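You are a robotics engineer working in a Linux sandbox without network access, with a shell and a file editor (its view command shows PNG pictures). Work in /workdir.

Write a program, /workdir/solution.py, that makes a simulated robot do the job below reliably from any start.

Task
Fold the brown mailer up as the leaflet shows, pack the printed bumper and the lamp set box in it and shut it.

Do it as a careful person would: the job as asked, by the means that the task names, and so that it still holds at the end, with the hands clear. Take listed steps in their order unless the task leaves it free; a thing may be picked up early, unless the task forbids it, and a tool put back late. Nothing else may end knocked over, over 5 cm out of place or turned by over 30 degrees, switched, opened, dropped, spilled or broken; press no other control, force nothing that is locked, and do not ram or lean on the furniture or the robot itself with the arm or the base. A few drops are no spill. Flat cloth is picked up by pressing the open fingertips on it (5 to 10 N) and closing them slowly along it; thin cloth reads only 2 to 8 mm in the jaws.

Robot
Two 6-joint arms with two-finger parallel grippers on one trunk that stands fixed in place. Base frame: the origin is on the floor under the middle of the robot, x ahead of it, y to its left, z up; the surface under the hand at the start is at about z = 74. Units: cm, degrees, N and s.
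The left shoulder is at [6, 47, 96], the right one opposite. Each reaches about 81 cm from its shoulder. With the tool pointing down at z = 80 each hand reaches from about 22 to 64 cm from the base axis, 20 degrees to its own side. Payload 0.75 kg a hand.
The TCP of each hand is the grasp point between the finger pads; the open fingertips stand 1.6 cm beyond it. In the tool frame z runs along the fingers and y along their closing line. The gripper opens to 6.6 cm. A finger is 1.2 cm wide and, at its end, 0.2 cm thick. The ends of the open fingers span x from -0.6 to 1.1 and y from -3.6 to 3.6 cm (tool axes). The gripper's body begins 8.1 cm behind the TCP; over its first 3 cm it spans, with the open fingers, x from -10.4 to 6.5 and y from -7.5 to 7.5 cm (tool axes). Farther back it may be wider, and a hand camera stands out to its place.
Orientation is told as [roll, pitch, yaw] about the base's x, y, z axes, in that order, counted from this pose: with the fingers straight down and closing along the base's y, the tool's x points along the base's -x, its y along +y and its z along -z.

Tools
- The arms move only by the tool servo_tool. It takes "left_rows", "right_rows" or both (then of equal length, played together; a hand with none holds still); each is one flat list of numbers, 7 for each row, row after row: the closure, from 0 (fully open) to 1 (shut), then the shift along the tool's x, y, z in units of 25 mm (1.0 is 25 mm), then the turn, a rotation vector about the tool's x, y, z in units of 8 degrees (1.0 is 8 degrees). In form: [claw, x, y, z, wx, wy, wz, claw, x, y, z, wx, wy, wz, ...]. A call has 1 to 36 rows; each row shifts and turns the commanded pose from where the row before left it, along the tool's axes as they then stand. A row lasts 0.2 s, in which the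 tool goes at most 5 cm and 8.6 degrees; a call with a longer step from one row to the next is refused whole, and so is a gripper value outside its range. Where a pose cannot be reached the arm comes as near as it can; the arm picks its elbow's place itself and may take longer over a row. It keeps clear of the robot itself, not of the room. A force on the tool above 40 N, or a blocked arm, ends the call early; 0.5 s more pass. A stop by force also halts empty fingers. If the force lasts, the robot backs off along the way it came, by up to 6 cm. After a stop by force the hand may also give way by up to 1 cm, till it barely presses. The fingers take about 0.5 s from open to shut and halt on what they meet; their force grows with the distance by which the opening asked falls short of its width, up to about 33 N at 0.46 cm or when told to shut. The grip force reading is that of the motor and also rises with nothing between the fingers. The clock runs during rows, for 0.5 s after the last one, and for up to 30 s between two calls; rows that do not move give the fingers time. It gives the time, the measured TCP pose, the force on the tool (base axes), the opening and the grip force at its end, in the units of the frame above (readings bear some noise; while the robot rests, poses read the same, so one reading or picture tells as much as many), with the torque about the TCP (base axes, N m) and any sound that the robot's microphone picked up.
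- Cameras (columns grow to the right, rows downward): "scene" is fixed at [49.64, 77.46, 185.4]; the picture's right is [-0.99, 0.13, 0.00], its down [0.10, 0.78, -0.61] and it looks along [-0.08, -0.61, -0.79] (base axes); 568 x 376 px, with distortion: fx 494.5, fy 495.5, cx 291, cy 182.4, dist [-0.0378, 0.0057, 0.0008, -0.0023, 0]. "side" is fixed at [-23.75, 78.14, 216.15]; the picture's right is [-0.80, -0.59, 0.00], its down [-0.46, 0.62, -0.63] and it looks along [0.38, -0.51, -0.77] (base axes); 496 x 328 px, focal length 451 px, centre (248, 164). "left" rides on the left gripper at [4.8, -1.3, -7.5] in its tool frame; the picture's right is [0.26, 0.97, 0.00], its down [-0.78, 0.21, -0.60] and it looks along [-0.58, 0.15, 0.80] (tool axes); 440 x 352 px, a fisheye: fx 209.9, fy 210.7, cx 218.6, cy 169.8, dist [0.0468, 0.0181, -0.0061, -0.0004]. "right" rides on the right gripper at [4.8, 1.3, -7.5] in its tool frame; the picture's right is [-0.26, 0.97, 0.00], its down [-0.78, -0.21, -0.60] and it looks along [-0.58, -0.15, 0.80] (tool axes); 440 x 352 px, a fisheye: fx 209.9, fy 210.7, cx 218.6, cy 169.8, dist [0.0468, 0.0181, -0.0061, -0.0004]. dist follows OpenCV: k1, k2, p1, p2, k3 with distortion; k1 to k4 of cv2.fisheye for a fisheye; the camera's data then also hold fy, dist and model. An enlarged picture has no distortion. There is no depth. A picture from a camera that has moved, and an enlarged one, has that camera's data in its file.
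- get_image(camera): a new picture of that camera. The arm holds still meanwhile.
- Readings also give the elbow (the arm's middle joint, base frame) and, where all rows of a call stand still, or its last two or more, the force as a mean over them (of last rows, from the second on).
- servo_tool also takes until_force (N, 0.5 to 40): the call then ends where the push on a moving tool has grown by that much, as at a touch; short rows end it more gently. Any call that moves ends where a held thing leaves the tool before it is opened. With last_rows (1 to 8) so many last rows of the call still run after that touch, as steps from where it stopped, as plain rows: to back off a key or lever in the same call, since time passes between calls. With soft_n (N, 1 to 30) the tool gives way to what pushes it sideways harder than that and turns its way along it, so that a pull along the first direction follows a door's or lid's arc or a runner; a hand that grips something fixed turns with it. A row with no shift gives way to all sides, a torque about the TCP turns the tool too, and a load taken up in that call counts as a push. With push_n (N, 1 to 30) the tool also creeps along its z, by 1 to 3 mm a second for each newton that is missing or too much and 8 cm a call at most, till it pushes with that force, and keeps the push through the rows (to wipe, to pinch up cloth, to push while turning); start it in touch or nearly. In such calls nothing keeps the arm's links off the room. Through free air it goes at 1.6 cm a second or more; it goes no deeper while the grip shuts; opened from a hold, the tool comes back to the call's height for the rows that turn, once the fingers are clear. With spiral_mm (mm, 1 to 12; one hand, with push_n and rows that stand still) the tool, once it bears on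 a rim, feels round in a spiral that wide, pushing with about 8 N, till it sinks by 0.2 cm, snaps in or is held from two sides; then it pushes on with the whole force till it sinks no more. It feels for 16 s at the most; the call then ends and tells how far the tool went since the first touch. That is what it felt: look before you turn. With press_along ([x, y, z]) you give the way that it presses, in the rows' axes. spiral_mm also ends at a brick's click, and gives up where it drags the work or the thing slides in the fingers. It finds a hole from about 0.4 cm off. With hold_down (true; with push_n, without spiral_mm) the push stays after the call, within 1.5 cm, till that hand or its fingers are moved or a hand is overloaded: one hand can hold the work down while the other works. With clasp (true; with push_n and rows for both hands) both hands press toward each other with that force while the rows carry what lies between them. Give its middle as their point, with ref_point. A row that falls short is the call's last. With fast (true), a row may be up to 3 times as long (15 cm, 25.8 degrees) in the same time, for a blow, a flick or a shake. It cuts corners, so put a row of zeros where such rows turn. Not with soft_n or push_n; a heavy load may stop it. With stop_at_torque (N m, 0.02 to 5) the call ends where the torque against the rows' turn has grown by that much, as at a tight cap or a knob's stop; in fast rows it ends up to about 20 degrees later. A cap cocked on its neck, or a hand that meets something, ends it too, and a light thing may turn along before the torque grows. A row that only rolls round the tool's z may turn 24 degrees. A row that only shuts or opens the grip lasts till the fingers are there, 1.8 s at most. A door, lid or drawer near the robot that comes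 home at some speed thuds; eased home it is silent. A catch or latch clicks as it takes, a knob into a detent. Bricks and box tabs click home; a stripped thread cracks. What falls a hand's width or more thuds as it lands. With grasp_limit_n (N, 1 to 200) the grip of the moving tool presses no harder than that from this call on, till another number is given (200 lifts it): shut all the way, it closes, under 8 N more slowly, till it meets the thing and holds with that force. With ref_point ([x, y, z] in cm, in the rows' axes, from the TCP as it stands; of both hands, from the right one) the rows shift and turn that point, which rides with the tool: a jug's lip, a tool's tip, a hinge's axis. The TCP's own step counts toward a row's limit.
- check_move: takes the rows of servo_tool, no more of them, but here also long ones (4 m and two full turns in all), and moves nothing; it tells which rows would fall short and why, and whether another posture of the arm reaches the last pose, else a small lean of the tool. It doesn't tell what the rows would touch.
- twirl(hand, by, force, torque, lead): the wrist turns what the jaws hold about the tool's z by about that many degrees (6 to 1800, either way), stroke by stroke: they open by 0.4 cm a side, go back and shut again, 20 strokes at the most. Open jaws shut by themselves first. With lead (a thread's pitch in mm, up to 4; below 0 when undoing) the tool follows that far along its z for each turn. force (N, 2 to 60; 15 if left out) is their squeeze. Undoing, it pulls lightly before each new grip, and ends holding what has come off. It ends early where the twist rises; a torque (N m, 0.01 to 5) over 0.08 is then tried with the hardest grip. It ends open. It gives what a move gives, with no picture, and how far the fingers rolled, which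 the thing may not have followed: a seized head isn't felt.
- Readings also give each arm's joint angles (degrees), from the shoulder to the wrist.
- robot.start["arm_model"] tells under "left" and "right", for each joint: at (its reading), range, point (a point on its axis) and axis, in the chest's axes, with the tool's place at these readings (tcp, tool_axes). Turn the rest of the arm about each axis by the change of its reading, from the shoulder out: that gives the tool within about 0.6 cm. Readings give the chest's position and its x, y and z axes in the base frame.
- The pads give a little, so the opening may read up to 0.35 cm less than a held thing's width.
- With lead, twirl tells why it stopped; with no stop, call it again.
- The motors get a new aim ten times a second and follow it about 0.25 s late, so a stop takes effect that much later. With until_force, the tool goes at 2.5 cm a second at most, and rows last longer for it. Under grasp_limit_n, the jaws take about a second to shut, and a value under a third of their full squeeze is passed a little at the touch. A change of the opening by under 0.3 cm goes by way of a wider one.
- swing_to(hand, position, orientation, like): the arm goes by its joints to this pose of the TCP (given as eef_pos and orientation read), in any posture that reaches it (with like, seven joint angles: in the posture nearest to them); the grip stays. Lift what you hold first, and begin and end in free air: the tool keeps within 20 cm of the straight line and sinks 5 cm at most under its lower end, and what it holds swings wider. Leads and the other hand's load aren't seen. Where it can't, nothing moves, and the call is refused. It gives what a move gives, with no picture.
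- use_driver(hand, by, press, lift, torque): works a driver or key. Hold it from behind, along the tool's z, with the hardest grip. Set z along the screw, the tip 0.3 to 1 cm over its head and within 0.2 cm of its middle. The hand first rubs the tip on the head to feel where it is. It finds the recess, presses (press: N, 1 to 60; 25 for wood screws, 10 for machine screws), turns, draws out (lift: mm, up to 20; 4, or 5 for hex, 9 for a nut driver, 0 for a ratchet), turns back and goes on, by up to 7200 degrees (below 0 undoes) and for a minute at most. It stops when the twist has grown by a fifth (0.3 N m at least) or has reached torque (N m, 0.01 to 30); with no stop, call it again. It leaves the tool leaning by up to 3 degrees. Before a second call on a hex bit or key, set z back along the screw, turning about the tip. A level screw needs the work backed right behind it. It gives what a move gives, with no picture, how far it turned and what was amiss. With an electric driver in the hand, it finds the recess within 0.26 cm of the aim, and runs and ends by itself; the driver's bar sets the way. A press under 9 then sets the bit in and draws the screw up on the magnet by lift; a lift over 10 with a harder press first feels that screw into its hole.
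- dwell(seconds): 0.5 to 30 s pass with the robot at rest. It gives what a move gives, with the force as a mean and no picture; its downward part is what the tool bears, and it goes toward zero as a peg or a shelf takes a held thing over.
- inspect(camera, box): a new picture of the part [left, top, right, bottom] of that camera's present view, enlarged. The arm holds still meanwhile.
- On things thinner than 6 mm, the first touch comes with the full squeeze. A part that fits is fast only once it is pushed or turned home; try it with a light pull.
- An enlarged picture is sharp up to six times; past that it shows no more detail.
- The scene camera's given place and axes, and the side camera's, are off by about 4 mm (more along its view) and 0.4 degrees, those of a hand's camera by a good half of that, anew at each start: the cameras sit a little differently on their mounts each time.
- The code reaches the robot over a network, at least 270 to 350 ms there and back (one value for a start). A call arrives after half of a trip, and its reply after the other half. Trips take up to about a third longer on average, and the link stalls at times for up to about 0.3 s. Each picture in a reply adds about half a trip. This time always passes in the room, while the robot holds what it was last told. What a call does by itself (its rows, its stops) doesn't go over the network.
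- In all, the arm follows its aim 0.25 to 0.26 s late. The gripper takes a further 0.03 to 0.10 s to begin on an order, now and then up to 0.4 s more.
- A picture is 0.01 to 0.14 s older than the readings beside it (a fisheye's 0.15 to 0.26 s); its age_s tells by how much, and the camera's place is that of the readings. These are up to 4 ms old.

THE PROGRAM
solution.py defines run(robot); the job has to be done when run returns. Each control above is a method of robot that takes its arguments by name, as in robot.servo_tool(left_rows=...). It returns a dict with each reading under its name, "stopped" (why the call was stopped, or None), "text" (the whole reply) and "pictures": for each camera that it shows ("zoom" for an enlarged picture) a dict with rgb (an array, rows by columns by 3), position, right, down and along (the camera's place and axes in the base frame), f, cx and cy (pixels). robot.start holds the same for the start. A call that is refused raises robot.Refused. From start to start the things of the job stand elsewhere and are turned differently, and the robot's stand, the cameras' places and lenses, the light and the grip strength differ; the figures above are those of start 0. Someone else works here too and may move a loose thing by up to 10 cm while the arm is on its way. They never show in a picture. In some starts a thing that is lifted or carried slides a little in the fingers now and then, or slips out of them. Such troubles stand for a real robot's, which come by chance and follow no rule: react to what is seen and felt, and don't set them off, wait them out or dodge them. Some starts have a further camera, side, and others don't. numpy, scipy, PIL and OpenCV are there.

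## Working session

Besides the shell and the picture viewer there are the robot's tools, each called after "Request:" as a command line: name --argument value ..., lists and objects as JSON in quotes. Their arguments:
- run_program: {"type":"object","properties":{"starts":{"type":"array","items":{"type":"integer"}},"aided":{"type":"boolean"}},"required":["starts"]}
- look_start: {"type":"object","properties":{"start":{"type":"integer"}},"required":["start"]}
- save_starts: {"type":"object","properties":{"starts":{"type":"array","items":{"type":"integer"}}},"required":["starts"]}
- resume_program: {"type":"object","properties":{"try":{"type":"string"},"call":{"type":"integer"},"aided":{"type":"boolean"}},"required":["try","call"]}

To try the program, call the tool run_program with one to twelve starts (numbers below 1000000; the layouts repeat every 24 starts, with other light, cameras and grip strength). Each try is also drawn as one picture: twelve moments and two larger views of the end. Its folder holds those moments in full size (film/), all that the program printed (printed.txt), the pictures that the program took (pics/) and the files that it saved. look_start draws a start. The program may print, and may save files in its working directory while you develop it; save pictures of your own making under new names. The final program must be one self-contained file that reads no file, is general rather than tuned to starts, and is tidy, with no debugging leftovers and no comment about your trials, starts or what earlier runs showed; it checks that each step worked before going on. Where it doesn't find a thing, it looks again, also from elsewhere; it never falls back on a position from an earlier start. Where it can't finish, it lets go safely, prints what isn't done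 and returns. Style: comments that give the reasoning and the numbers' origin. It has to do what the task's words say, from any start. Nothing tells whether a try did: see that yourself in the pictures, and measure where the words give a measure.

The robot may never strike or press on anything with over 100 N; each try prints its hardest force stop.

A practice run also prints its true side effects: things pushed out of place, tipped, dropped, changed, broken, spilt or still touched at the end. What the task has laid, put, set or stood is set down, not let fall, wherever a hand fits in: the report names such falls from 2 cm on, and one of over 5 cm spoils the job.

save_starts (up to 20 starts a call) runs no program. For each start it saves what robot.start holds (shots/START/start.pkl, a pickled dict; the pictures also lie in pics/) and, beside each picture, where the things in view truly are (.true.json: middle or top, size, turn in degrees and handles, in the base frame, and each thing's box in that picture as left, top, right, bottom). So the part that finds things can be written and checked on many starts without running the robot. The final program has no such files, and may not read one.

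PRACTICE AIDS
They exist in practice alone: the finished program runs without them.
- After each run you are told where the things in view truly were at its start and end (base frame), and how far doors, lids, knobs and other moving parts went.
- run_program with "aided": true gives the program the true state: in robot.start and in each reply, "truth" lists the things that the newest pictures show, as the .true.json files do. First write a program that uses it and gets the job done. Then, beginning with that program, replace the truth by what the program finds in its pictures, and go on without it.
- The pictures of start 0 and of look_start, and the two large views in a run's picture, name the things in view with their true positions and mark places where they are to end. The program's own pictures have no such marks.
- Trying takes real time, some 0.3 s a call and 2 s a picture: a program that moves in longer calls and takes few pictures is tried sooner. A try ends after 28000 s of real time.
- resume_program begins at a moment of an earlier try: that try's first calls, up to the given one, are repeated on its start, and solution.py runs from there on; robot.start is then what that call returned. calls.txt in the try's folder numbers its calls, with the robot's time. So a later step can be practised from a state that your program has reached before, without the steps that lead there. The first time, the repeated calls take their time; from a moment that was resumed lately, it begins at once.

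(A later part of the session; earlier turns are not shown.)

```bash
cd /workdir && wc -l src/*.py && cat src/b_see.py
```

```text
  233 src/a_core.py
  340 src/b_see.py
  402 src/c_fold.py
  309 src/d_shut.py
  106 src/e_job.py
 1390 total


# -------------------------------------------------------------------------------------------------------------- seeing

# The left half of the die line, traced from the flat mailer (card 0.3 thick). All folding paths are laid out from it.
EDGES = {
    'front': [[(-10.9, 1.1), (-10.9, 8.5)]],
    'front ear': [[(-10.62, 8.7), (-10.62, 10.75), (-9.07, 13.15), (-5.87, 13.15)]],
    'back ear': [[(5.87, 13.15), (9.07, 13.15), (10.62, 10.75), (10.62, 8.7)]],
    'flap': [[(-5.25, 13.4), (-5.25, 14.7)], [(-4.84, 15.0), (-4.54, 20.85), (-1.0, 20.85)],
             [(1.0, 20.85), (4.54, 20.85), (4.84, 15.0)], [(5.25, 14.7), (5.25, 13.4)]],
    'lid': [[(11.8, 9.4), (12.77, 10.6), (14.16, 11.7), (15.44, 12.52), (18.46, 12.52), (20.1, 7.8)],
            [(21.0, 7.15), (23.66, 7.15), (25.3, 6.5), (25.96, 4.85), (25.96, 0.)]],
}
CREASES = {
    'base': [[(-5.15, 0.), (-5.15, 8.5)], [(5.15, 0.), (5.15, 8.5)], [(-5.0, 8.82), (-1.4, 8.82)], [(1.4, 8.82), (5.0, 8.82)]],
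    'front ear': [[(-10.5, 8.5), (-5.6, 8.5)], [(-5.35, 8.9), (-5.35, 12.8)]],
    'back ear': [[(10.5, 8.5), (5.6, 8.5)], [(5.35, 8.9), (5.35, 12.8)]],
    'flap': [[(-4.8, 14.97), (4.8, 14.97)]],
    'lid': [[(10.93, 0.), (10.93, 7.7)], [(20.9, 0.), (20.9, 7.1)], [(11.4, 7.7), (20.0, 7.7)]],
    'slot': [[(-1.0, 8.13), (1.0, 8.13)]],
}
CUT, CREASE, CORNER = 0, 1, 2

# The two things as seen from above (the bumper without its thin ends), and their height.
BUMPER, LAMP = 'printed bumper', 'lamp set box'
SIZE = {BUMPER: (10.6, 2.4), LAMP: (7.0, 4.2)}
THICK = 1.75


def chopped(a, b, normal, kind):
    """A line in pieces of about 1.6 cm: rows of middle (3), half length vector (3), normal toward the brighter side (3), kind."""
    a, b = np.array(a, float), np.array(b, float)
    n = max(1, round(np.linalg.norm(b - a) / 1.6))
    return [np.r_[a + (b - a) * (i + 0.5) / n, (b - a) / n / 2, normal, kind] for i in range(n)]


def pieces(parts=None):
    """The die line of those parts, (name, side), that still lie flat."""
    rows = []
    for kind, table in ((CUT, EDGES), (CREASE, CREASES)):
        for part, s in ((part, s) for part in table for s in (1, -1) if parts is None or (part, s) in parts):
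            for line in table[part]:
                for (ax, ay), (bx, by) in zip(line, line[1:]):
                    rows += chopped([ax, s * ay, 0.3], [bx, s * by, 0.3], unit([ay - by, s * (bx - ax), 0]), kind)
    return np.array(rows).reshape(-1, 10)


def tray_lines(s):
    """The folded tray seen from side s. Light comes from above, so its upright faces are darker than all round them."""
    rows = chopped([-5, 8.9 * s, 0], [5, 8.9 * s, 0], [0, s, 0], CORNER) + chopped([-5, 8.95 * s, 6], [5, 8.95 * s, 6], [0, -s, 0], CORNER)
    for end in (1, -1):
        rows += chopped([5.3 * end, 8.95 * s, 0.2], [5.4 * end, 8.95 * s, 5.8], [end, 0, 0], CORNER)
    rows += chopped([-4.4, -8 * s, 0.35], [4.4, -8 * s, 0.35], [0, s, 0], CORNER)
    return np.array(rows + chopped([-4.6, -8 * s, 6.1], [4.6, -8 * s, 6.1], [0, -s, 0], CORNER))


def placed(lines, origin, heading):
    R = rot('Z', heading)
    return np.c_[lines[:, :3] @ R.T + origin, lines[:, 3:6] @ R.T, lines[:, 6:9] @ R.T, lines[:, 9]]


def grid(centre, cell, n):
    offsets = np.arange(-n, n + 1) * cell
    return np.stack(np.meshgrid(centre[0] + offsets, centre[1] + offsets, [TABLE], indexing='ij'), -1)[:, :, 0]


class View:
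    """One picture with its camera; points are in the base frame."""

    def __init__(self, picture):
        self.cam, self.rgb = picture, picture['rgb'].astype(np.float32) + 2
        self.place = np.array(picture['position'], float)
        self.axes = np.c_[picture['right'], picture['down'], picture['along']]
        self.light = np.log(self.rgb.mean(2))
        smooth = cv2.GaussianBlur(self.rgb, (0, 0), 1)
        warm = np.log(smooth[..., 0] / smooth[..., 2])
        # Brown card is redder than wood, which tells the two apart where they are equally bright.
        self.red = np.log(smooth[..., 0] / smooth[..., 1]) - 0.4 * np.log(smooth[..., 1] / smooth[..., 2])
        # Card and wood are warm in colour, the robot, floor and leaflet are neutral; thin dark cuts survive the opening.
        bright = self.light > np.percentile(self.light, 60)
        other = (warm < 0.45 * np.percentile(warm[bright], 70)) | (self.light < np.percentile(self.light, 90) - 1.7)
        other = cv2.morphologyEx(other.astype(np.uint8), cv2.MORPH_OPEN, np.ones((7, 7), np.uint8))
        self.clear = 1 - cv2.dilate(other, np.ones((7, 7), np.uint8)).astype(np.float32)

    def project(self, points):
        c, d = self.cam, (points - self.place) @ self.axes
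        r = np.hypot(d[..., 0], d[..., 1]) + 1e-9
        k = c.get('dist')
        if c.get('model') == 'fisheye':
            t = np.minimum(np.arctan2(r, d[..., 2]), 1.5)
            x, y = np.moveaxis(d[..., :2], -1, 0) * t * (1 + k[0] * t**2 + k[1] * t**4 + k[2] * t**6 + k[3] * t**8) / r
        else:
            x, y = np.moveaxis(d[..., :2], -1, 0) / np.maximum(d[..., 2], 0.5 * r)
            if k is not None:
                q = x * x + y * y
                g = 1 + k[0] * q + k[1] * q * q
                x, y = x * g + 2 * k[2] * x * y + k[3] * (q + 2 * x * x), y * g + k[2] * (q + 2 * y * y) + 2 * k[3] * x * y
        return np.stack([c['cx'] + c['f'] * x, c['cy'] + c.get('fy', c['f']) * y], -1)

    def sample(self, image, pixels):
        flat = pixels.reshape(len(pixels), -1, 2).astype(np.float32)
        return cv2.remap(image, flat, None, cv2.INTER_LINEAR).reshape(pixels.shape[:-1] + image.shape[2:])

    def search(self, lines, centre, reach, headings):
        """Tries the level edges among the lines at every place within reach of centre; gives the best (score, origin, heading)."""
        cell, n = 0.4, int(reach / 0.4)
        lines = lines[(lines[:, 9] != CREASE) & (lines[:, 5] == 0)]
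        rim = int(np.hypot(lines[:, 0], lines[:, 1]).max() / cell) + 2
        plan = grid(centre, cell, n + rim)
        slopes, maps, best = {}, {}, (-np.inf, None, None)
        for z in np.unique(lines[:, 2]):
            pixels = self.project(plan + [0, 0, z])
            clear = cv2.erode(self.sample(self.clear, pixels), np.ones((3, 3))) > 0.99
            slopes[z] = np.array(np.gradient(cv2.GaussianBlur(self.sample(self.light, pixels), (0, 0), 1.2))) * clear
        for heading in headings:
            total = np.zeros((2 * n + 1, 2 * n + 1), np.float32)
            for z, line in zip(lines[:, 2], placed(lines, 0, heading)):
                key = z, int(round(np.degrees(np.arctan2(line[7], line[6])) / 15)) % 24
                if key not in maps:
                    gx, gy = slopes[z]
                    c, s = polar(1, 15 * key[1])
                    maps[key] = cv2.dilate(np.tanh((c * gx + s * gy - abs(c * gy - s * gx)) / 0.03).astype(np.float32), np.ones((3, 3)))
                i, j = np.round(line[:2] / cell).astype(int) + rim
                total += maps[key][i:i + 2 * n + 1, j:j + 2 * n + 1]
            i, j = np.unravel_index(cv2.blur(total, (3, 3)).argmax(), total.shape)
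            if total[i, j] / len(lines) > best[0]:
                best = total[i, j] / len(lines), plan[i + rim, j + rim], float(heading)
        return best

    def spot(self, item, centre, reach):
        """The best match (score, centre, direction of the long side) for a thing's coloured outline within reach of centre."""
        red, green, blue = np.moveaxis(np.log(cv2.GaussianBlur(self.rgb, (0, 0), 0.7) + 6), 2, 0)
        # The bumper is yellow; the lamp set box is blue with a yellow band, and white in its print and where it glares.
        # Colours count from that of the wood, which takes out the camera's cast.
        beyond_wood = lambda layer: layer - np.median(layer[self.clear > 0.5])
        cool = blue - (red + green) / 2
        yellow = np.clip((beyond_wood(green - blue - 1.2 * (red - green)) - 0.1) / 0.25, 0, 1) * (beyond_wood(red) > -1.2)
        # White counts only in a near search, since the leaflets farther off are white too.
        white = np.clip((beyond_wood(cool) - 0.12) / 0.12, 0, 1) * (beyond_wood(blue) > 0.2) * (reach < 20)
        blue = np.clip((beyond_wood(cool) - 0.3) / 0.25, 0, 1) * (cool > 0.05)
        corners = np.array([[1, 1], [1, -1], [-1, -1], [-1, 1]]) * SIZE[item] / 2
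        axes = np.arange(0, 180, 12.)
        for cell in (0.4, 0.12):
            rim = int(8.5 / cell)
            plan = grid(centre, cell, int(reach / cell) + rim) + [0, 0, THICK / 2]
            y, w, b = (self.sample(layer, self.project(plan)) for layer in (yellow, white, blue))
            if item == LAMP:
                mixed = cv2.morphologyEx(np.max([y, w, b], 0), cv2.MORPH_CLOSE, np.ones((int(1 / cell) | 1,) * 2))
                colour = mixed * np.clip(8 * cv2.GaussianBlur(b, (0, 0), 2 / cell), 0, 1)
            else:
                colour = y
            # Seen aslant, the sides smear the outline along the line of sight.
            smear = (cell < 0.2) * (np.asarray(centre)[:2] - self.place[:2]) / (self.place[2] - TABLE) * THICK / 2
            best = -np.inf, centre, 0.
            for axis in axes:
                outline = corners @ rot('Z', axis)[:2, :2].T
                hull = cv2.convexHull(np.round((np.r_[outline + smear, outline - smear][:, ::-1] / cell + rim) * 16).astype(np.int32))
                inside = cv2.fillConvexPoly(np.zeros((2 * rim + 1,) * 2, np.uint8), hull, 255, cv2.LINE_AA, 4) / np.float32(255)
                ring = cv2.dilate(inside, cv2.getStructuringElement(cv2.MORPH_ELLIPSE, (int(2.8 / cell) | 1,) * 2)) - inside
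                score = cv2.matchTemplate(colour, inside / inside.sum() - ring / ring.sum(), cv2.TM_CCORR)
                i, j = np.unravel_index(score.argmax(), score.shape)
                if score[i, j] > best[0]:
                    best = float(score[i, j]), plan[i + rim, j + rim], axis
            centre, reach, axes = best[1], 1.5, best[2] + np.arange(-16, 17, 2.)
        return best

    def shift(self, change, pivot):
        """Turns the camera about the pivot and shifts it."""
        R = Rot.from_rotvec(change[3:]).as_matrix()
        self.place, self.axes = pivot + R @ (self.place - pivot) + change[:3], R @ self.axes

    def evidence(self, lines, reach):
        """For each piece: how much the picture looks like it at each pixel step across it, and where that can be told."""
        middle, half, normal, crease = lines[:, :3], lines[:, 3:6], lines[:, 6:9], lines[:, 9] == CREASE
        # Of a cut edge that faces the camera, the foot is what stands out against the table.
        facing = ((self.place - middle) * normal).sum(1) > 0
        middle = middle - np.outer(facing & (lines[:, 9] == CUT), [0, 0, 0.3])
        at = self.project(middle)
        along = (self.project(middle + half) - self.project(middle - half)) / 2
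        across = along[:, ::-1] * [1, -1] / (np.linalg.norm(along, axis=1)[:, None] + 1e-9)
        scale = ((self.project(middle + 0.1 * normal) - at) * across).sum(1) * 10
        across, scale = across * np.sign(scale)[:, None], abs(scale)
        steps = np.arange(-reach - 8, reach + 9.)
        strip = at[:, None, None] + steps[:, None, None] * across[:, None, None] + np.linspace(-0.9, 0.9, 7)[:, None] * along[:, None, None]
        profile, clear = self.sample(self.light, strip).mean(2), self.sample(self.clear, strip).min(2) > 0.99
        index = np.arange(8, len(steps) - 8)
        width = np.where(crease, np.clip(np.round(0.5 * scale), 2, 8), np.clip(np.round(0.1 * scale), 1, 3)).astype(int)[:, None]
        row = np.arange(len(lines))[:, None]
        inner, here, outer = profile[row, index - width], profile[row, index], profile[row, index + width]
        red = cv2.blur(self.sample(self.red, strip).mean(2), (3, 1))
        # A cut or corner is a step in brightness (some 12 %) and redness; a crease is a dark groove (some 5 %).
        step = (outer - inner) / 0.12 + (red[:, index - 3] - red[:, index + 3]) * 45
        strength = np.where(crease[:, None], ((inner + outer) / 2 - here - 0.25 * abs(inner - outer)) / 0.05, step)
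        valid = clear[row, index - width] & clear[row, index + width] & (scale[:, None] > 1.5)
        # A strong edge saturates the tanh over several pixels; its share of the nearby peak keeps it sharp.
        peak = cv2.dilate(strength, np.ones((1, 9)))
        share = np.where(peak > 1, np.clip(strength / np.maximum(peak, 1), 0.3, 1), 1)
        return np.tanh(strength) * share * valid, valid, middle, at, across

    def register(self, lines, pivot, doubt):
        """Moves the camera till the lines lie on their images.

        Returns the move (shift, turn about the pivot), its information matrix, and the mean evidence and count of the pieces in sight.
        """
        rng, prior = np.random.default_rng(0), np.linalg.inv(doubt)
        total, cov = np.zeros(6), doubt
        for blur, reach, tries in ((4., 45, 4000), (2.5, 25, 1200), (1.2, 12, 600), (0.6, 8, 400)):
            strength, valid, middle, at, across = self.evidence(lines, reach)
            moves = [np.eye(3)[i] + 0 * middle for i in range(3)] + [np.cross(np.eye(3)[i], middle - pivot) for i in range(3)]
            slope = np.stack([((self.project(middle - 0.002 * m) - at) * across).sum(1) / 0.002 for m in moves], 1)
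            gain = cv2.GaussianBlur(np.maximum(strength, -0.2).astype(np.float32), (0, 1), blur) * max(1, blur / 1.5)
            gain[:, [0, -1]] = 0
            mean, row = np.zeros(6), np.arange(len(lines))
            for _ in range(6):
                # Cross-entropy search: the best few per cent of the drawn moves give the next draw.
                trial = rng.multivariate_normal(mean, cov, tries)
                place = np.clip(np.round(trial @ slope.T).astype(int) + reach, 0, 2 * reach)
                score = gain[row, place].sum(1) - 0.25 * ((total + trial) @ prior * (total + trial)).sum(1)
                best = trial[np.argsort(-score)[:max(25, tries // 60)]]
                mean, cov = best.mean(0), np.cov(best.T) * 1.3 + 1e-12 * np.eye(6)
            self.shift(mean, pivot)
            pivot, total = pivot + mean[:3], total + mean
            seen = valid[:, reach]
            cov = np.linalg.inv(slope[seen].T @ slope[seen] / (max(1, seen.sum()) * (0.6 * blur)**2) + 4 * prior)
        strength, valid = (table[:, 3:-3] for table in self.evidence(lines, 4)[:2])
        found = slope[strength.max(1) > 0.5]
        return total, found.T @ found / 1.5**2, strength.max(1).sum() / max(1, valid[:, 1].sum()), int(valid[:, 1].sum())


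# Standard deviations of an arm's errors, sized to the stated millimetres and 2 to 6 degrees at the fingertips: joint zeros,
# shoulder place, camera place, camera turn (rad). SCATTER is what changes from posture to posture besides (cm, rad).
ARM_DOUBT = np.r_[1, 1, 1, 3, 1.5, 1.5, [0.6] * 3, [0.2] * 3, [0.005] * 3]
SCATTER = np.diag(np.r_[[0.12] * 3, [0.006] * 3]**2)


class Eyes(Arms):
    """Learns the arms' errors and the mailer's pose together (a Kalman filter) from hand camera pictures of the die line."""

    def __init__(self, robot):
        super().__init__(robot)
        self.doubt = np.diag(np.r_[ARM_DOUBT, ARM_DOUBT, 1, 1, 2]**2)
        # How far the mailer is folded: the parts that still lie flat, boxes round those that stand, and whether it is a tray.
        self.lying = {(part, s) for part in (*EDGES, *CREASES) for s in (1, -1)}
        self.standing, self.tray = [], False

    def unsure(self, cm, deg):
        self.doubt[30:, 30:] += np.diag([cm, cm, deg])**2

    def view(self, hand, picture=None):
        view = View(picture or self.call('get_image', camera=hand)['pictures'][hand])
        (raw_tip, raw_R), (tip, R), mount = self.raw(hand), self.read(hand), self.error[hand][9:]
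        turn = R @ Rot.from_rotvec(mount[3:]).as_matrix() @ raw_R.T
        view.place, view.axes = tip + turn @ (view.place - raw_tip) + R @ mount[:3], turn @ view.axes
        return view

    def fixed_views(self):
        cameras = [name for name in ('scene', 'side') if name in self.robot.start['pictures']]
        return [View(self.call('get_image', camera=name)['pictures'][name]) for name in cameras]

    def in_sight(self, view):
        """The mailer's lines that this camera should see, as far as it has been folded."""
        eye = self.local(view.place)
        s = np.sign(eye[1])
        if self.tray:
            return tray_lines(s)
        lines = pieces(self.lying)
        for low, high in self.standing:
            ray = eye - lines[:, :3]
            ends = np.sort([(low - lines[:, :3]) / ray, (high - lines[:, :3]) / ray], 0)
            lines = lines[np.maximum(ends[0].max(1), 0) > np.minimum(ends[1].min(1), 1)]
        if len(self.standing) < 2:
            return lines
        # With both walls up, their dark feet tell more than the far flap, which the other hand hides.
        ends = (-6, 8.3) if len(self.standing) == 2 else (-5, 2)
        feet = [row for end in (1, -1) for row in chopped([5 * end, ends[0] * s, 0.3], [5 * end, ends[1] * s, 0.3], [-end, 0, 0], CORNER)]
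        return np.r_[lines[lines[:, 1] * s > 0], feet]

    def match(self, hand, picture):
        """Fits the mailer to a hand's picture: quality, count of lines, the camera's move, its information and its derivatives."""
        view, (tip, R) = self.view(hand, picture), self.read(hand)
        q, first = ik(hand, tip, R)[0], 15 * (hand == 'right')
        p0, R0 = fk(hand, q)
        H = np.zeros((6, 33))
        for i in range(6):
            p1, R1 = fk(hand, q + 0.1 * np.eye(6)[i])
            H[:, first + i] = 10 * np.r_[p1 - p0, Rot.from_matrix(R1 @ R0.T).as_rotvec()]
        H[:3, first + 6:first + 9], H[:3, first + 9:first + 12], H[3:, first + 12:first + 15] = np.eye(3), R, R
        H[:2, 30:32], H[:, 32] = -np.eye(2), -np.radians(np.r_[np.cross([0, 0, 1], tip - self.origin), 0, 0, 1])
        lines = placed(self.in_sight(view), self.origin, self.heading)
        move, information, quality, count = view.register(lines, tip, 4 * (H @ self.doubt @ H.T + SCATTER))
        return quality, count, move, information, H

    def look(self, hand, picture):
        for _ in range(3):
            quality, count, move, information, H = self.match(hand, picture)
            # Wood grain and shadows alone give a quality of up to about 0.45; the tray's strong corners give nearly 1.
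            if quality < (0.8 if self.tray else 0.55) or count < 15:
                return False
            expected = H @ self.doubt @ H.T + SCATTER
            blur = SCATTER + np.linalg.inv(information + 1e-3 * np.linalg.inv(expected))
            # A change of twice its expected square (6) means that the mailer has moved, not the arm; it is then fitted anew.
            moved = move @ np.linalg.solve(expected + blur, move) > 12
            if moved:
                self.unsure(4, 10)
            gain = self.doubt @ H.T @ np.linalg.inv(H @ self.doubt @ H.T + blur)
            change, self.doubt = gain @ move, self.doubt - gain @ H @ self.doubt
            self.error = {'left': self.error['left'] + change[:15], 'right': self.error['right'] + change[15:30]}
            self.origin, self.heading = self.origin + np.r_[change[30:32], 0], self.heading + change[32]
            if not moved:
                break
            self.unsure(1.5, 5)
        return True

    def adopt(self, guesses, pictures):
        """Takes that one of the guessed poses (origin, heading) which the hands' pictures bear out best, if any."""
        before = self.origin, self.heading, self.doubt.copy()
        self.unsure(1.5, 4)

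        def support(guess):
            self.origin, self.heading = guess
            return sum(max(0, quality - 0.45) * count for quality, count, *_ in (self.match(*pair) for pair in pictures.items()))
        self.origin, self.heading = max(guesses, key=support)
        if any([self.look(*pair) for pair in pictures.items()]):
            return True
        self.origin, self.heading, self.doubt = before
        return False

    def pictures(self, *hands):
        return {hand: self.call('get_image', camera=hand)['pictures'][hand] for hand in hands}

    def refresh(self, *hands, cm=0.6, deg=2.):
        """Brings the mailer's pose up to date; where it is not as expected, it is searched for within 14 cm."""
        pictures = self.pictures(*hands)
        self.unsure(cm, deg)
        if any([self.look(*pair) for pair in pictures.items()]):
            return True
        views = [self.view(*pair) for pair in pictures.items()] + self.fixed_views()
        guesses = [view.search(self.in_sight(view), self.origin, 14, self.heading + np.arange(-45, 46, 3.))[1:] for view in views]
        return self.adopt(guesses + [(self.origin, self.heading)], pictures)
```

```bash
cd /workdir && cat src/d_shut.py
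```

```text
# ------------------------------------------------------------------------------------------------ packing and shutting

HINGE, LID = np.array([5.4, 5.93]), 9.97        # (X, z) of the lid's crease on the folded tray, and the lid's length
HAND_FOR = {BUMPER: 'left', LAMP: 'right'}
# The bumper is gripped off its middle, so that the fingers that lay it stand beside the lamp set box and not on it.
OFFSET = {BUMPER: 2.8, LAMP: 0.}
# Clear table on each side of the lid, beyond the side flaps and short of the leaflet.
PARKING = {item: np.array([53, 23 * SIDE[hand], TABLE]) for item, hand in HAND_FOR.items()}
# The outermost points of the gripper's body (hand camera, rail, far end), from the fingertips in the tool's axes.
BODY = np.array([[x, s * y, z] for x, y, z in ((6.6, 2.5, -8.7), (2.2, 7.5, -9), (-2.2, 7.5, -9), (-11, 2.5, -10.5)) for s in (1, -1)])


def on_lid(lid, tuck, along_lid, along_tuck):
    """(X, z) of a point on the lid or tuck flap; the angles count forward, the lid's from upright."""
    return HINGE + np.add(polar(along_lid, 90 + lid), polar(along_tuck, 90 + lid + tuck))


class Packer(Folder):
    def inspect_tray(self, *hands):
        for pose in (BESIDE, P(-1, 15, 10, 0, 10, -90), P(-2, 24, 16, 0, 20, -90)):
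            self.move({hand: [pose] for hand in hands}, 20, 80)
            for hand in hands:
                self.settle(hand)
            if self.refresh(*hands, cm=0.5, deg=1):
                return
        raise Unfinished('the folded tray is not to be seen as it should stand')

    def wing(self, hand):
        self.over(hand, -90, OPEN)
        for attempt in range(3):
            self.inspect_tray(hand)
            if self.sweep(hand, BACK, 5.6, 7.7, 10.2, 2, 3.9, 0.5 + 0.5 * attempt):
                return
        raise Unfinished(f'the {hand} wing is not folded in')

    def tuck(self, hand):
        """Pinches the tuck flap from above and folds it forward, while bending the lid back out of the way of the packing."""
        def T(lid, tuck, gap=0., up=1.7):
            x, z = on_lid(lid, tuck, LID - 0.1, up)
            return P(x, 4.5, z, -lid - tuck, 12, 90, gap)
        for _ in range(3):
            self.inspect_tray(hand)
            self.over(hand, 90, OPEN)
            self.go(hand, [P(0, 17, 22, 0, 15, 90), T(-2, 0, OPEN, 7)], 20, 80)
            self.settle(hand)
            self.go(hand, [T(-2, 0, OPEN), T(-2, 0, 2), T(-2, 0), T(-2, 0)], 10)
            if self.width(hand) > PINCHED:
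                break
            self.go(hand, [T(-2, 0, OPEN), T(-2, 0, OPEN, 7), P(0, 17, 22, 0, 15, 90)])
            self.over(hand, -90, OPEN)
        else:
            raise Unfinished('the tuck flap could not be gripped')
        # The flap goes only to 108 degrees: it is to spring against the inside of the front wall and so keep the lid shut.
        for lid, tuck in ((-5, 20), (-15, 40), (-32, 60), (-50, 80), (-65, 96), (-76, 108)):
            self.go(hand, [T(lid + 6, tuck - 8), T(lid, tuck)], 6)
        self.wait(4)
        if self.width(hand) < PINCHED:
            raise Unfinished('the tuck flap slipped from the fingers')
        self.go(hand, [T(-64, 94), T(-52, 78), T(-40, 62), T(-40, 62, 3), T(-40, 62, 3)], 6)
        self.go(hand, [T(-40, 62, 3, 7.5), P(0, 15, 22, 0, 10, 90, 3)], 15)

    def find_item(self, item):
        """(centre, direction) of a thing on the table, seen by a fixed camera or from places above its own side of the table."""
        hand = HAND_FOR[item]
        for place in (None, (42, 40), (32, 34), (50, 30), (36, 20)):
            if place:
                self.go(hand, [P(*place, 22, 0, 0, -90)], 20, 80, frame=ROOM)
            for views in (lambda: [self.view(hand)], self.fixed_views):
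                # A score is the coloured share of the outline less that of a ring round it; 1 is a perfect match.
                score, centre, axis = max((view.spot(item, [42, 0], 55) for view in views()), key=lambda match: match[0])
                if score > 0.62:
                    return centre, axis
        raise Unfinished(f'the {item} was not found')

    def grip_for(self, item, centre, axis):
        """The most comfortable grip across the thing: its frame, and (offset along the thing, lean back, lean out)."""
        hand, usual = HAND_FOR[item], (OFFSET[item], 0, 0)

        def cost(option):
            frame, (offset, *lean) = option
            amiss = 0
            for z in (11, 0.5):
                tip, R = self.pose(hand, self.resolve(hand, P(0, offset, z, *lean, -90), frame))
                joints, reach = ik(hand, tip, R)
                turned = ik(hand, tip, attitude(hand, 0, 0, 0, -90))[0][5] + SIDE[hand] * frame[1]
                wrist_roll = abs(turned + wrap(joints[5] - turned))
                # The body keeps a centimetre off the robot's own stand (x < 17.5, z < 84), and off the tray and its open lid.
                body = tip + BODY @ R.T
                x, y, height = self.local(body).T
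                in_stand = np.minimum(18.5 - body[:, 0], 85.2 - body[:, 2]).max()
                in_tray = np.min([x + 7, 19 - x, 10 - abs(y), np.where(x < 4, 7.5, 20) - height], 0).max() * self.tray
                amiss = max(amiss, reach - 59, wrist_roll - 163, in_stand, in_tray / 3)
            return wrist_roll + 200 * (option[1] != usual) + 200 * any(lean) + 1000 * amiss
        frames = [(np.r_[centre[:2], TABLE], wrap(axis - 90) + turn) for turn in (-180, 0, 180)]
        grips = [(share * OFFSET[item], *lean) for share in (1, 0, -1) for lean in ((0, 0), (20, 0), (-20, 0), (0, 20), (0, -20))]
        return min(((frame, grip) for frame in frames for grip in grips), key=cost)

    def lift_item(self, item, centre, axis):
        """Takes the thing up; gives the grip and the height at which the fingers met the table, or None."""
        hand, width = HAND_FOR[item], SIZE[item][1]
        # The hand hovers and looks till the thing is where it was last seen, since it may have been moved meanwhile.
        for _ in range(5):
            frame, grip = self.grip_for(item, centre, axis)
            F = lambda z, gap=OPEN: P(0, grip[0], z, *grip[1:], -90, gap)
            self.go(hand, [F(11)], 20, 80, frame=frame)
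            self.settle(hand)
            before = centre, axis
            score, centre, axis = self.view(hand).spot(item, centre, 14)
            if score < 0.5:
                return None
            if np.linalg.norm(centre - before[0]) < 0.6 and abs(wrap(2 * (axis - before[1]))) < 12:
                break
        frame, gap = (np.r_[centre[:2], TABLE], frame[1] + wrap(2 * (axis - before[1])) / 2), min(OPEN, width + 3)
        # The fingers feel for the table, so that the thing can later be set down to the millimetre. Friction alone reads under 20 N.
        lead = [F(3, gap), F(1, gap)]
        for aim in np.arange(0.1, -1.6, -0.3):
            moved = self.go(hand, lead + [F(aim, gap)], 10, frame=frame)
            lead = []
            if not moved or self.lag(hand)[2] > 0.3 or self.reply[hand + '_contact_force'][2] > 20:
                break
        floor = self.read(hand)[0][2] - TABLE
        if floor < 1.2:
            self.go(hand, [F(floor + 0.45, gap), F(floor + 0.45, width + 0.5), *[F(floor + 0.45, 0)] * 2], 10, frame=frame)
            self.carrying = abs(self.width(hand) - width + 0.15) < 0.4
        if self.carrying and self.go(hand, [F(4.5, 0)], 10, frame=frame):
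            return grip, floor
        self.carrying = False
        self.go(hand, [F(max(floor, 0) + 0.5, gap)] * 2 + [F(11, gap)], 10, frame=frame)
        return None

    def carry(self, hand, path, *pace, **options):
        """Whether the thing is still in the fingers at the end of the path."""
        self.carrying = self.go(hand, path, *pace, **options) and self.width(hand) > 1.2
        return self.carrying

    def bring(self, hand, y, above):
        """Carries the thing low over the table, and over the wall (6 high) only at the last, while the other hand watches the tray."""
        if not self.carry(hand, [P(-2, y, 4.5, 0, 0, -90, 0)], 15, 60):
            return False
        self.refresh(OTHER[hand], cm=0.3, deg=1)
        if not self.carry(hand, [P(-2, y - 4, 8, 0, 0, -90, 0), above], 15, 60):
            return False
        self.settle(hand)
        return True

    def lay_lamp(self, hand, floor):
        """Sets the lamp set box down mid-tray, where the fingers have room to open, and pushes it back to leave room for the bumper."""
        F = lambda x, z, back, gap, jaw=0: P(x, 2.5, floor + z, back, 0, -90, gap, jaw)
        if self.bring(hand, 20, F(-0.5, 8, -5, 0)) and self.carry(hand, [F(0.2, 3, -2, 0), F(0.2, 0.9, 0, 0), F(0.2, 0.9, 0, 0)], 6):
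            self.carrying = False
            self.go(hand, [F(0.2, 0.9, 0, 4.8)] * 2)
            self.go(hand, [F(-1.2, 1.1, -9, 4.7, -1), F(-0.1, 1.1, -18, 4.6, -1), F(-0.1, 1.1, -18, 4.6, -1)], 3)
            self.go(hand, [F(-0.8, 2.6, -14, 4.6, -1), F(-3, 9, -10, 4.6, -1)], 12)

    def lay_bumper(self, hand, floor):
        """Sets the bumper down in the front half, off the front wall where the tuck flap comes down."""
        F = lambda x, z, back, gap, roll=-93: P(x, 3, floor + z, back, 0, roll, gap)
        if not self.bring(hand, 25, F(-1.5, 8, 0, 0)):
            return
        # Its far end is turned a little off the lamp set box, and farther if it still comes to rest on that.
        for roll in (-93, -101):
            if not self.carry(hand, [F(-1.5, 4, 2, 0, roll), F(-1.95, 2.4, 6, 0, roll), *[F(-1.95, 1, 7, 0, roll)] * 2], 6):
                return
            if self.lag(hand)[2] < 0.8:
                break
        self.carrying = False
        self.go(hand, [F(-1.9, 1, 7, 3.0, roll)] * 2)
        self.go(hand, [F(-1.6, 3.5, 5, 3.0, roll), F(-1.5, 9, 0, 3.0)], 12)

    def park(self, item, grip, floor):
        hand, frame = HAND_FOR[item], (PARKING[item], 0.)
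        F = lambda z, gap: P(0, grip[0], floor + z, *grip[1:], -90, gap)
        if self.carry(hand, [F(4.5, 0)], 15, 60, frame=frame) and self.carry(hand, [F(0.5, 0)] * 2, 6, frame=frame):
            self.carrying = False
            self.go(hand, [F(0.5, SIZE[item][1] + 1.5)] * 2, frame=frame)

    def withdraw(self, hand):
        """Lifts the fingers straight up, clear of the tray. Anything that is still in them is set down first."""
        self.carrying = False
        if self.goal[hand][7] < 0.5 and self.width(hand) > 1.2:
            self.step(hand, [(0, min(0, TABLE + 0.3 - self.goal[hand][2]), 0)], 3, until_force=15)
            self.step(hand, [(0, 0, min(OPEN, self.width(hand) + 0.8))] * 3)
        self.step(hand, [(0, max(0, TABLE + 11 - self.goal[hand][2]), self.goal[hand][7])], 12)

    def clear_away(self, item):
        """Parks the thing if it lies where the mailer's side flaps (to Y = 21) or its lid (to Y = 12.5) will be worked."""
        for _ in range(5):
            centre, axis = self.find_item(item)
            outline = [centre + rot('Z', axis) @ [i * SIZE[item][0], j * SIZE[item][1], 0] for i in (-0.5, 0, 0.5) for j in (-0.5, 0.5)]
            if all(abs(y - 0.5) > (24 if x < 48 else 15) for x, y, _ in outline):
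                return
            grip = self.lift_item(item, centre, axis)
            if grip:
                self.park(item, *grip)
            self.withdraw(HAND_FOR[item])
        raise Unfinished(f'the {item} lies in the way')

    def packed(self, item):
        hand = HAND_FOR[item]
        for pose in (P(-3, 11, 14, 0, 5, -90), P(-3, 16, 14, 0, 15, -90), P(-2, 6, 14, -5, 0, -90)):
            self.go(hand, [pose], 20, 80)
            score, centre, _ = self.view(hand).spot(item, self.origin, 9)
            x, y, _ = self.local(centre)
            if score > 0.45 and abs(x) < 4.5 and abs(y) < 7:
                return True
        return False

    def square_tray(self):
        """Looks where the tray stands, and brings it back to where both hands reach it if it has been moved."""
        self.inspect_tray(*SIDE)
        if np.linalg.norm(self.origin - [37.5, -1, TABLE]) > 3 or abs(self.heading) > 9:
            self.grab('left', 2, 8, 37, 3)
            self.ungrab('left')
            self.inspect_tray(*SIDE)

    def pack(self, item):
        hand = HAND_FOR[item]
        for _ in range(7):
            self.square_tray()
            grip = self.lift_item(item, *self.find_item(item))
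            # Only the usual grip fits into the tray; with any other, the thing is parked and taken anew.
            if grip and grip[0] != (OFFSET[item], 0, 0):
                self.park(item, *grip)
            elif grip:
                (self.lay_lamp if item == LAMP else self.lay_bumper)(hand, grip[1])
            self.withdraw(hand)
            if grip and self.packed(item):
                return
        raise Unfinished(f'the {item} is not packed')

    def hold_rim(self, hand):
        """Presses the open fingertips on a side wall's ridge, leaning out of the lid's way."""
        F = lambda z: P(0, 8.45, z, 0, 45, 90, OPEN)
        self.over(hand, 90, OPEN)
        self.go(hand, [F(9)], 20, 80)
        self.settle(hand)
        self.go(hand, [F(6.9), F(6.4)], 5)
        self.press(hand, 15)

    def shut(self, hand, early):
        """Shuts the lid with one hand: the rear finger lies on the lid, and the front one curls the tuck flap in behind the wall.

        The curl begins early degrees sooner and goes twice that farther, for a lid whose crease has gone limp.
        """
        def behind(lid, tuck):
            x, z = on_lid(lid, tuck, LID, 3.4) + polar(0.15, lid + tuck)
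            return P(x, 2, z, 45, np.interp(lid, [-45, 20], [68, 55]), -90, 5.8, -1)

        def cap(lid, tuck, up=0.):
            # The fingers bear about 3 cm to each side of the crease; nearer to it, the front one would slide over the corner.
            rear = on_lid(lid, 0, LID - 3, 0) + polar(0.15, lid)
            front = on_lid(lid, tuck, LID, 3.3) + polar(0.15, lid + tuck)
            back = np.degrees(np.arctan2(front[1] - rear[1], rear[0] - front[0]))
            out = np.clip(back, 12, 50)
            x, z = rear + polar(0.55 * np.sin(np.radians(out)), 90 - back)
            return P(x, 2, z + up, back, out, -90, np.linalg.norm(front - rear), 1)
        # The open lid reaches to X = 13; the fingertips come in from the side 2 cm behind that, so as not to hook its edge.
        entry = lambda y: P(15, y, 15.6, 20, 68, -90, 3, -1)
        self.go(hand, [P(2, 20, 19, 10, 50, -90), entry(15)], 20, 60)
        self.settle(hand)
        self.go(hand, [entry(2)], 15)
        self.go(hand, [behind(-45, 45), behind(-30, 58), behind(-15, 62), behind(0, 68)], 6, 30)
        self.go(hand, [cap(32, 15), cap(46 - early, 15)], 6, 30)
        # The flap's end passes inside the front wall only if it is curled past 105 degrees while the lid goes from 55 to 68.
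        curl = 112 + 2 * early
        for lid, tuck in ((47 - early, 45), (48 - early, 70), (50 - early, 92), (52 - early, curl), (60, curl), (68, curl)):
            self.go(hand, [cap(lid, tuck)], 4, 25)
        self.go(hand, [cap(71, 90), cap(74, 50), cap(76, -10)], 4, 30)
        for lid in (84, 90, 95):
            self.go(hand, [cap(lid, -10)], 3, 30)
        self.wait(3)
        self.go(hand, [cap(86, -10)], 1)
        self.go(hand, [cap(86, -10, 5)], 8)

    def reopen(self, hand):
        """Bends a lid that has sprung ajar (to about 55 degrees) right back, with the shut fingers put under its end from the side."""
        def under(lid, y=5.):
            x, z = on_lid(lid, 90, LID + 0.6, np.interp(lid, [-70, 0, 55], [1.2, 2, 3.5]))
            return P(x, y, z, 0, 65, -90, 0)
        self.go(hand, [under(55, 16)], 20, 80)
        self.settle(hand)
        self.go(hand, [under(55)], 8)
        self.go(hand, [under(lid) for lid in np.linspace(40, -70, 8)], 6)
        self.wait(4)
        self.go(hand, [under(-50), under(-20), under(-20, 16)], 10)

    def press_home(self, hand):
        """Presses the lid level, as the flap's friction may hold it a little short of that; whether it went down to the rim (z = 6)."""
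        F = lambda z, x=-3: P(x, 0, z, 0, 10, 0, 0)
        self.go(hand, [P(-3, 12, 14, 0, 10, -45, 0), F(11)], 20, 80)
        self.settle(hand)
        # Sent 0.9 cm too low, the arm presses with about 10 N; its give would drag the lid backward, which the shift in X takes back.
        self.go(hand, [F(8), F(7), F(6.4), F(5.9, -3.1), F(5.4, -3.3), F(5, -3.5)], 5)
        self.wait(2)
        level = self.read(hand)[0][2] - TABLE < 6.7
        self.go(hand, [F(6.5, -3.2)], 1.5)
        self.go(hand, [F(11)])
        return level

    def is_shut(self, hand):
        """Beyond the dark side wall, a shut lid shows twice as bright. With the flap outside it springs ajar, and all is dark there."""
        self.go(hand, [BESIDE], 20, 80)
        view, s = self.view(hand), SIDE[hand]
        light = lambda ys, zs: view.sample(view.light, view.project(
            np.array([self.world([x, s * y, z]) for x in np.linspace(-3.5, 3.5, 15) for y in ys for z in zs])))
        lid, wall = light(np.linspace(5, 7.2, 5), [6.1]), light([8.95], np.linspace(1.5, 4.5, 5))
        return np.percentile(lid, 15) - np.median(wall) > np.log(1.25)
```

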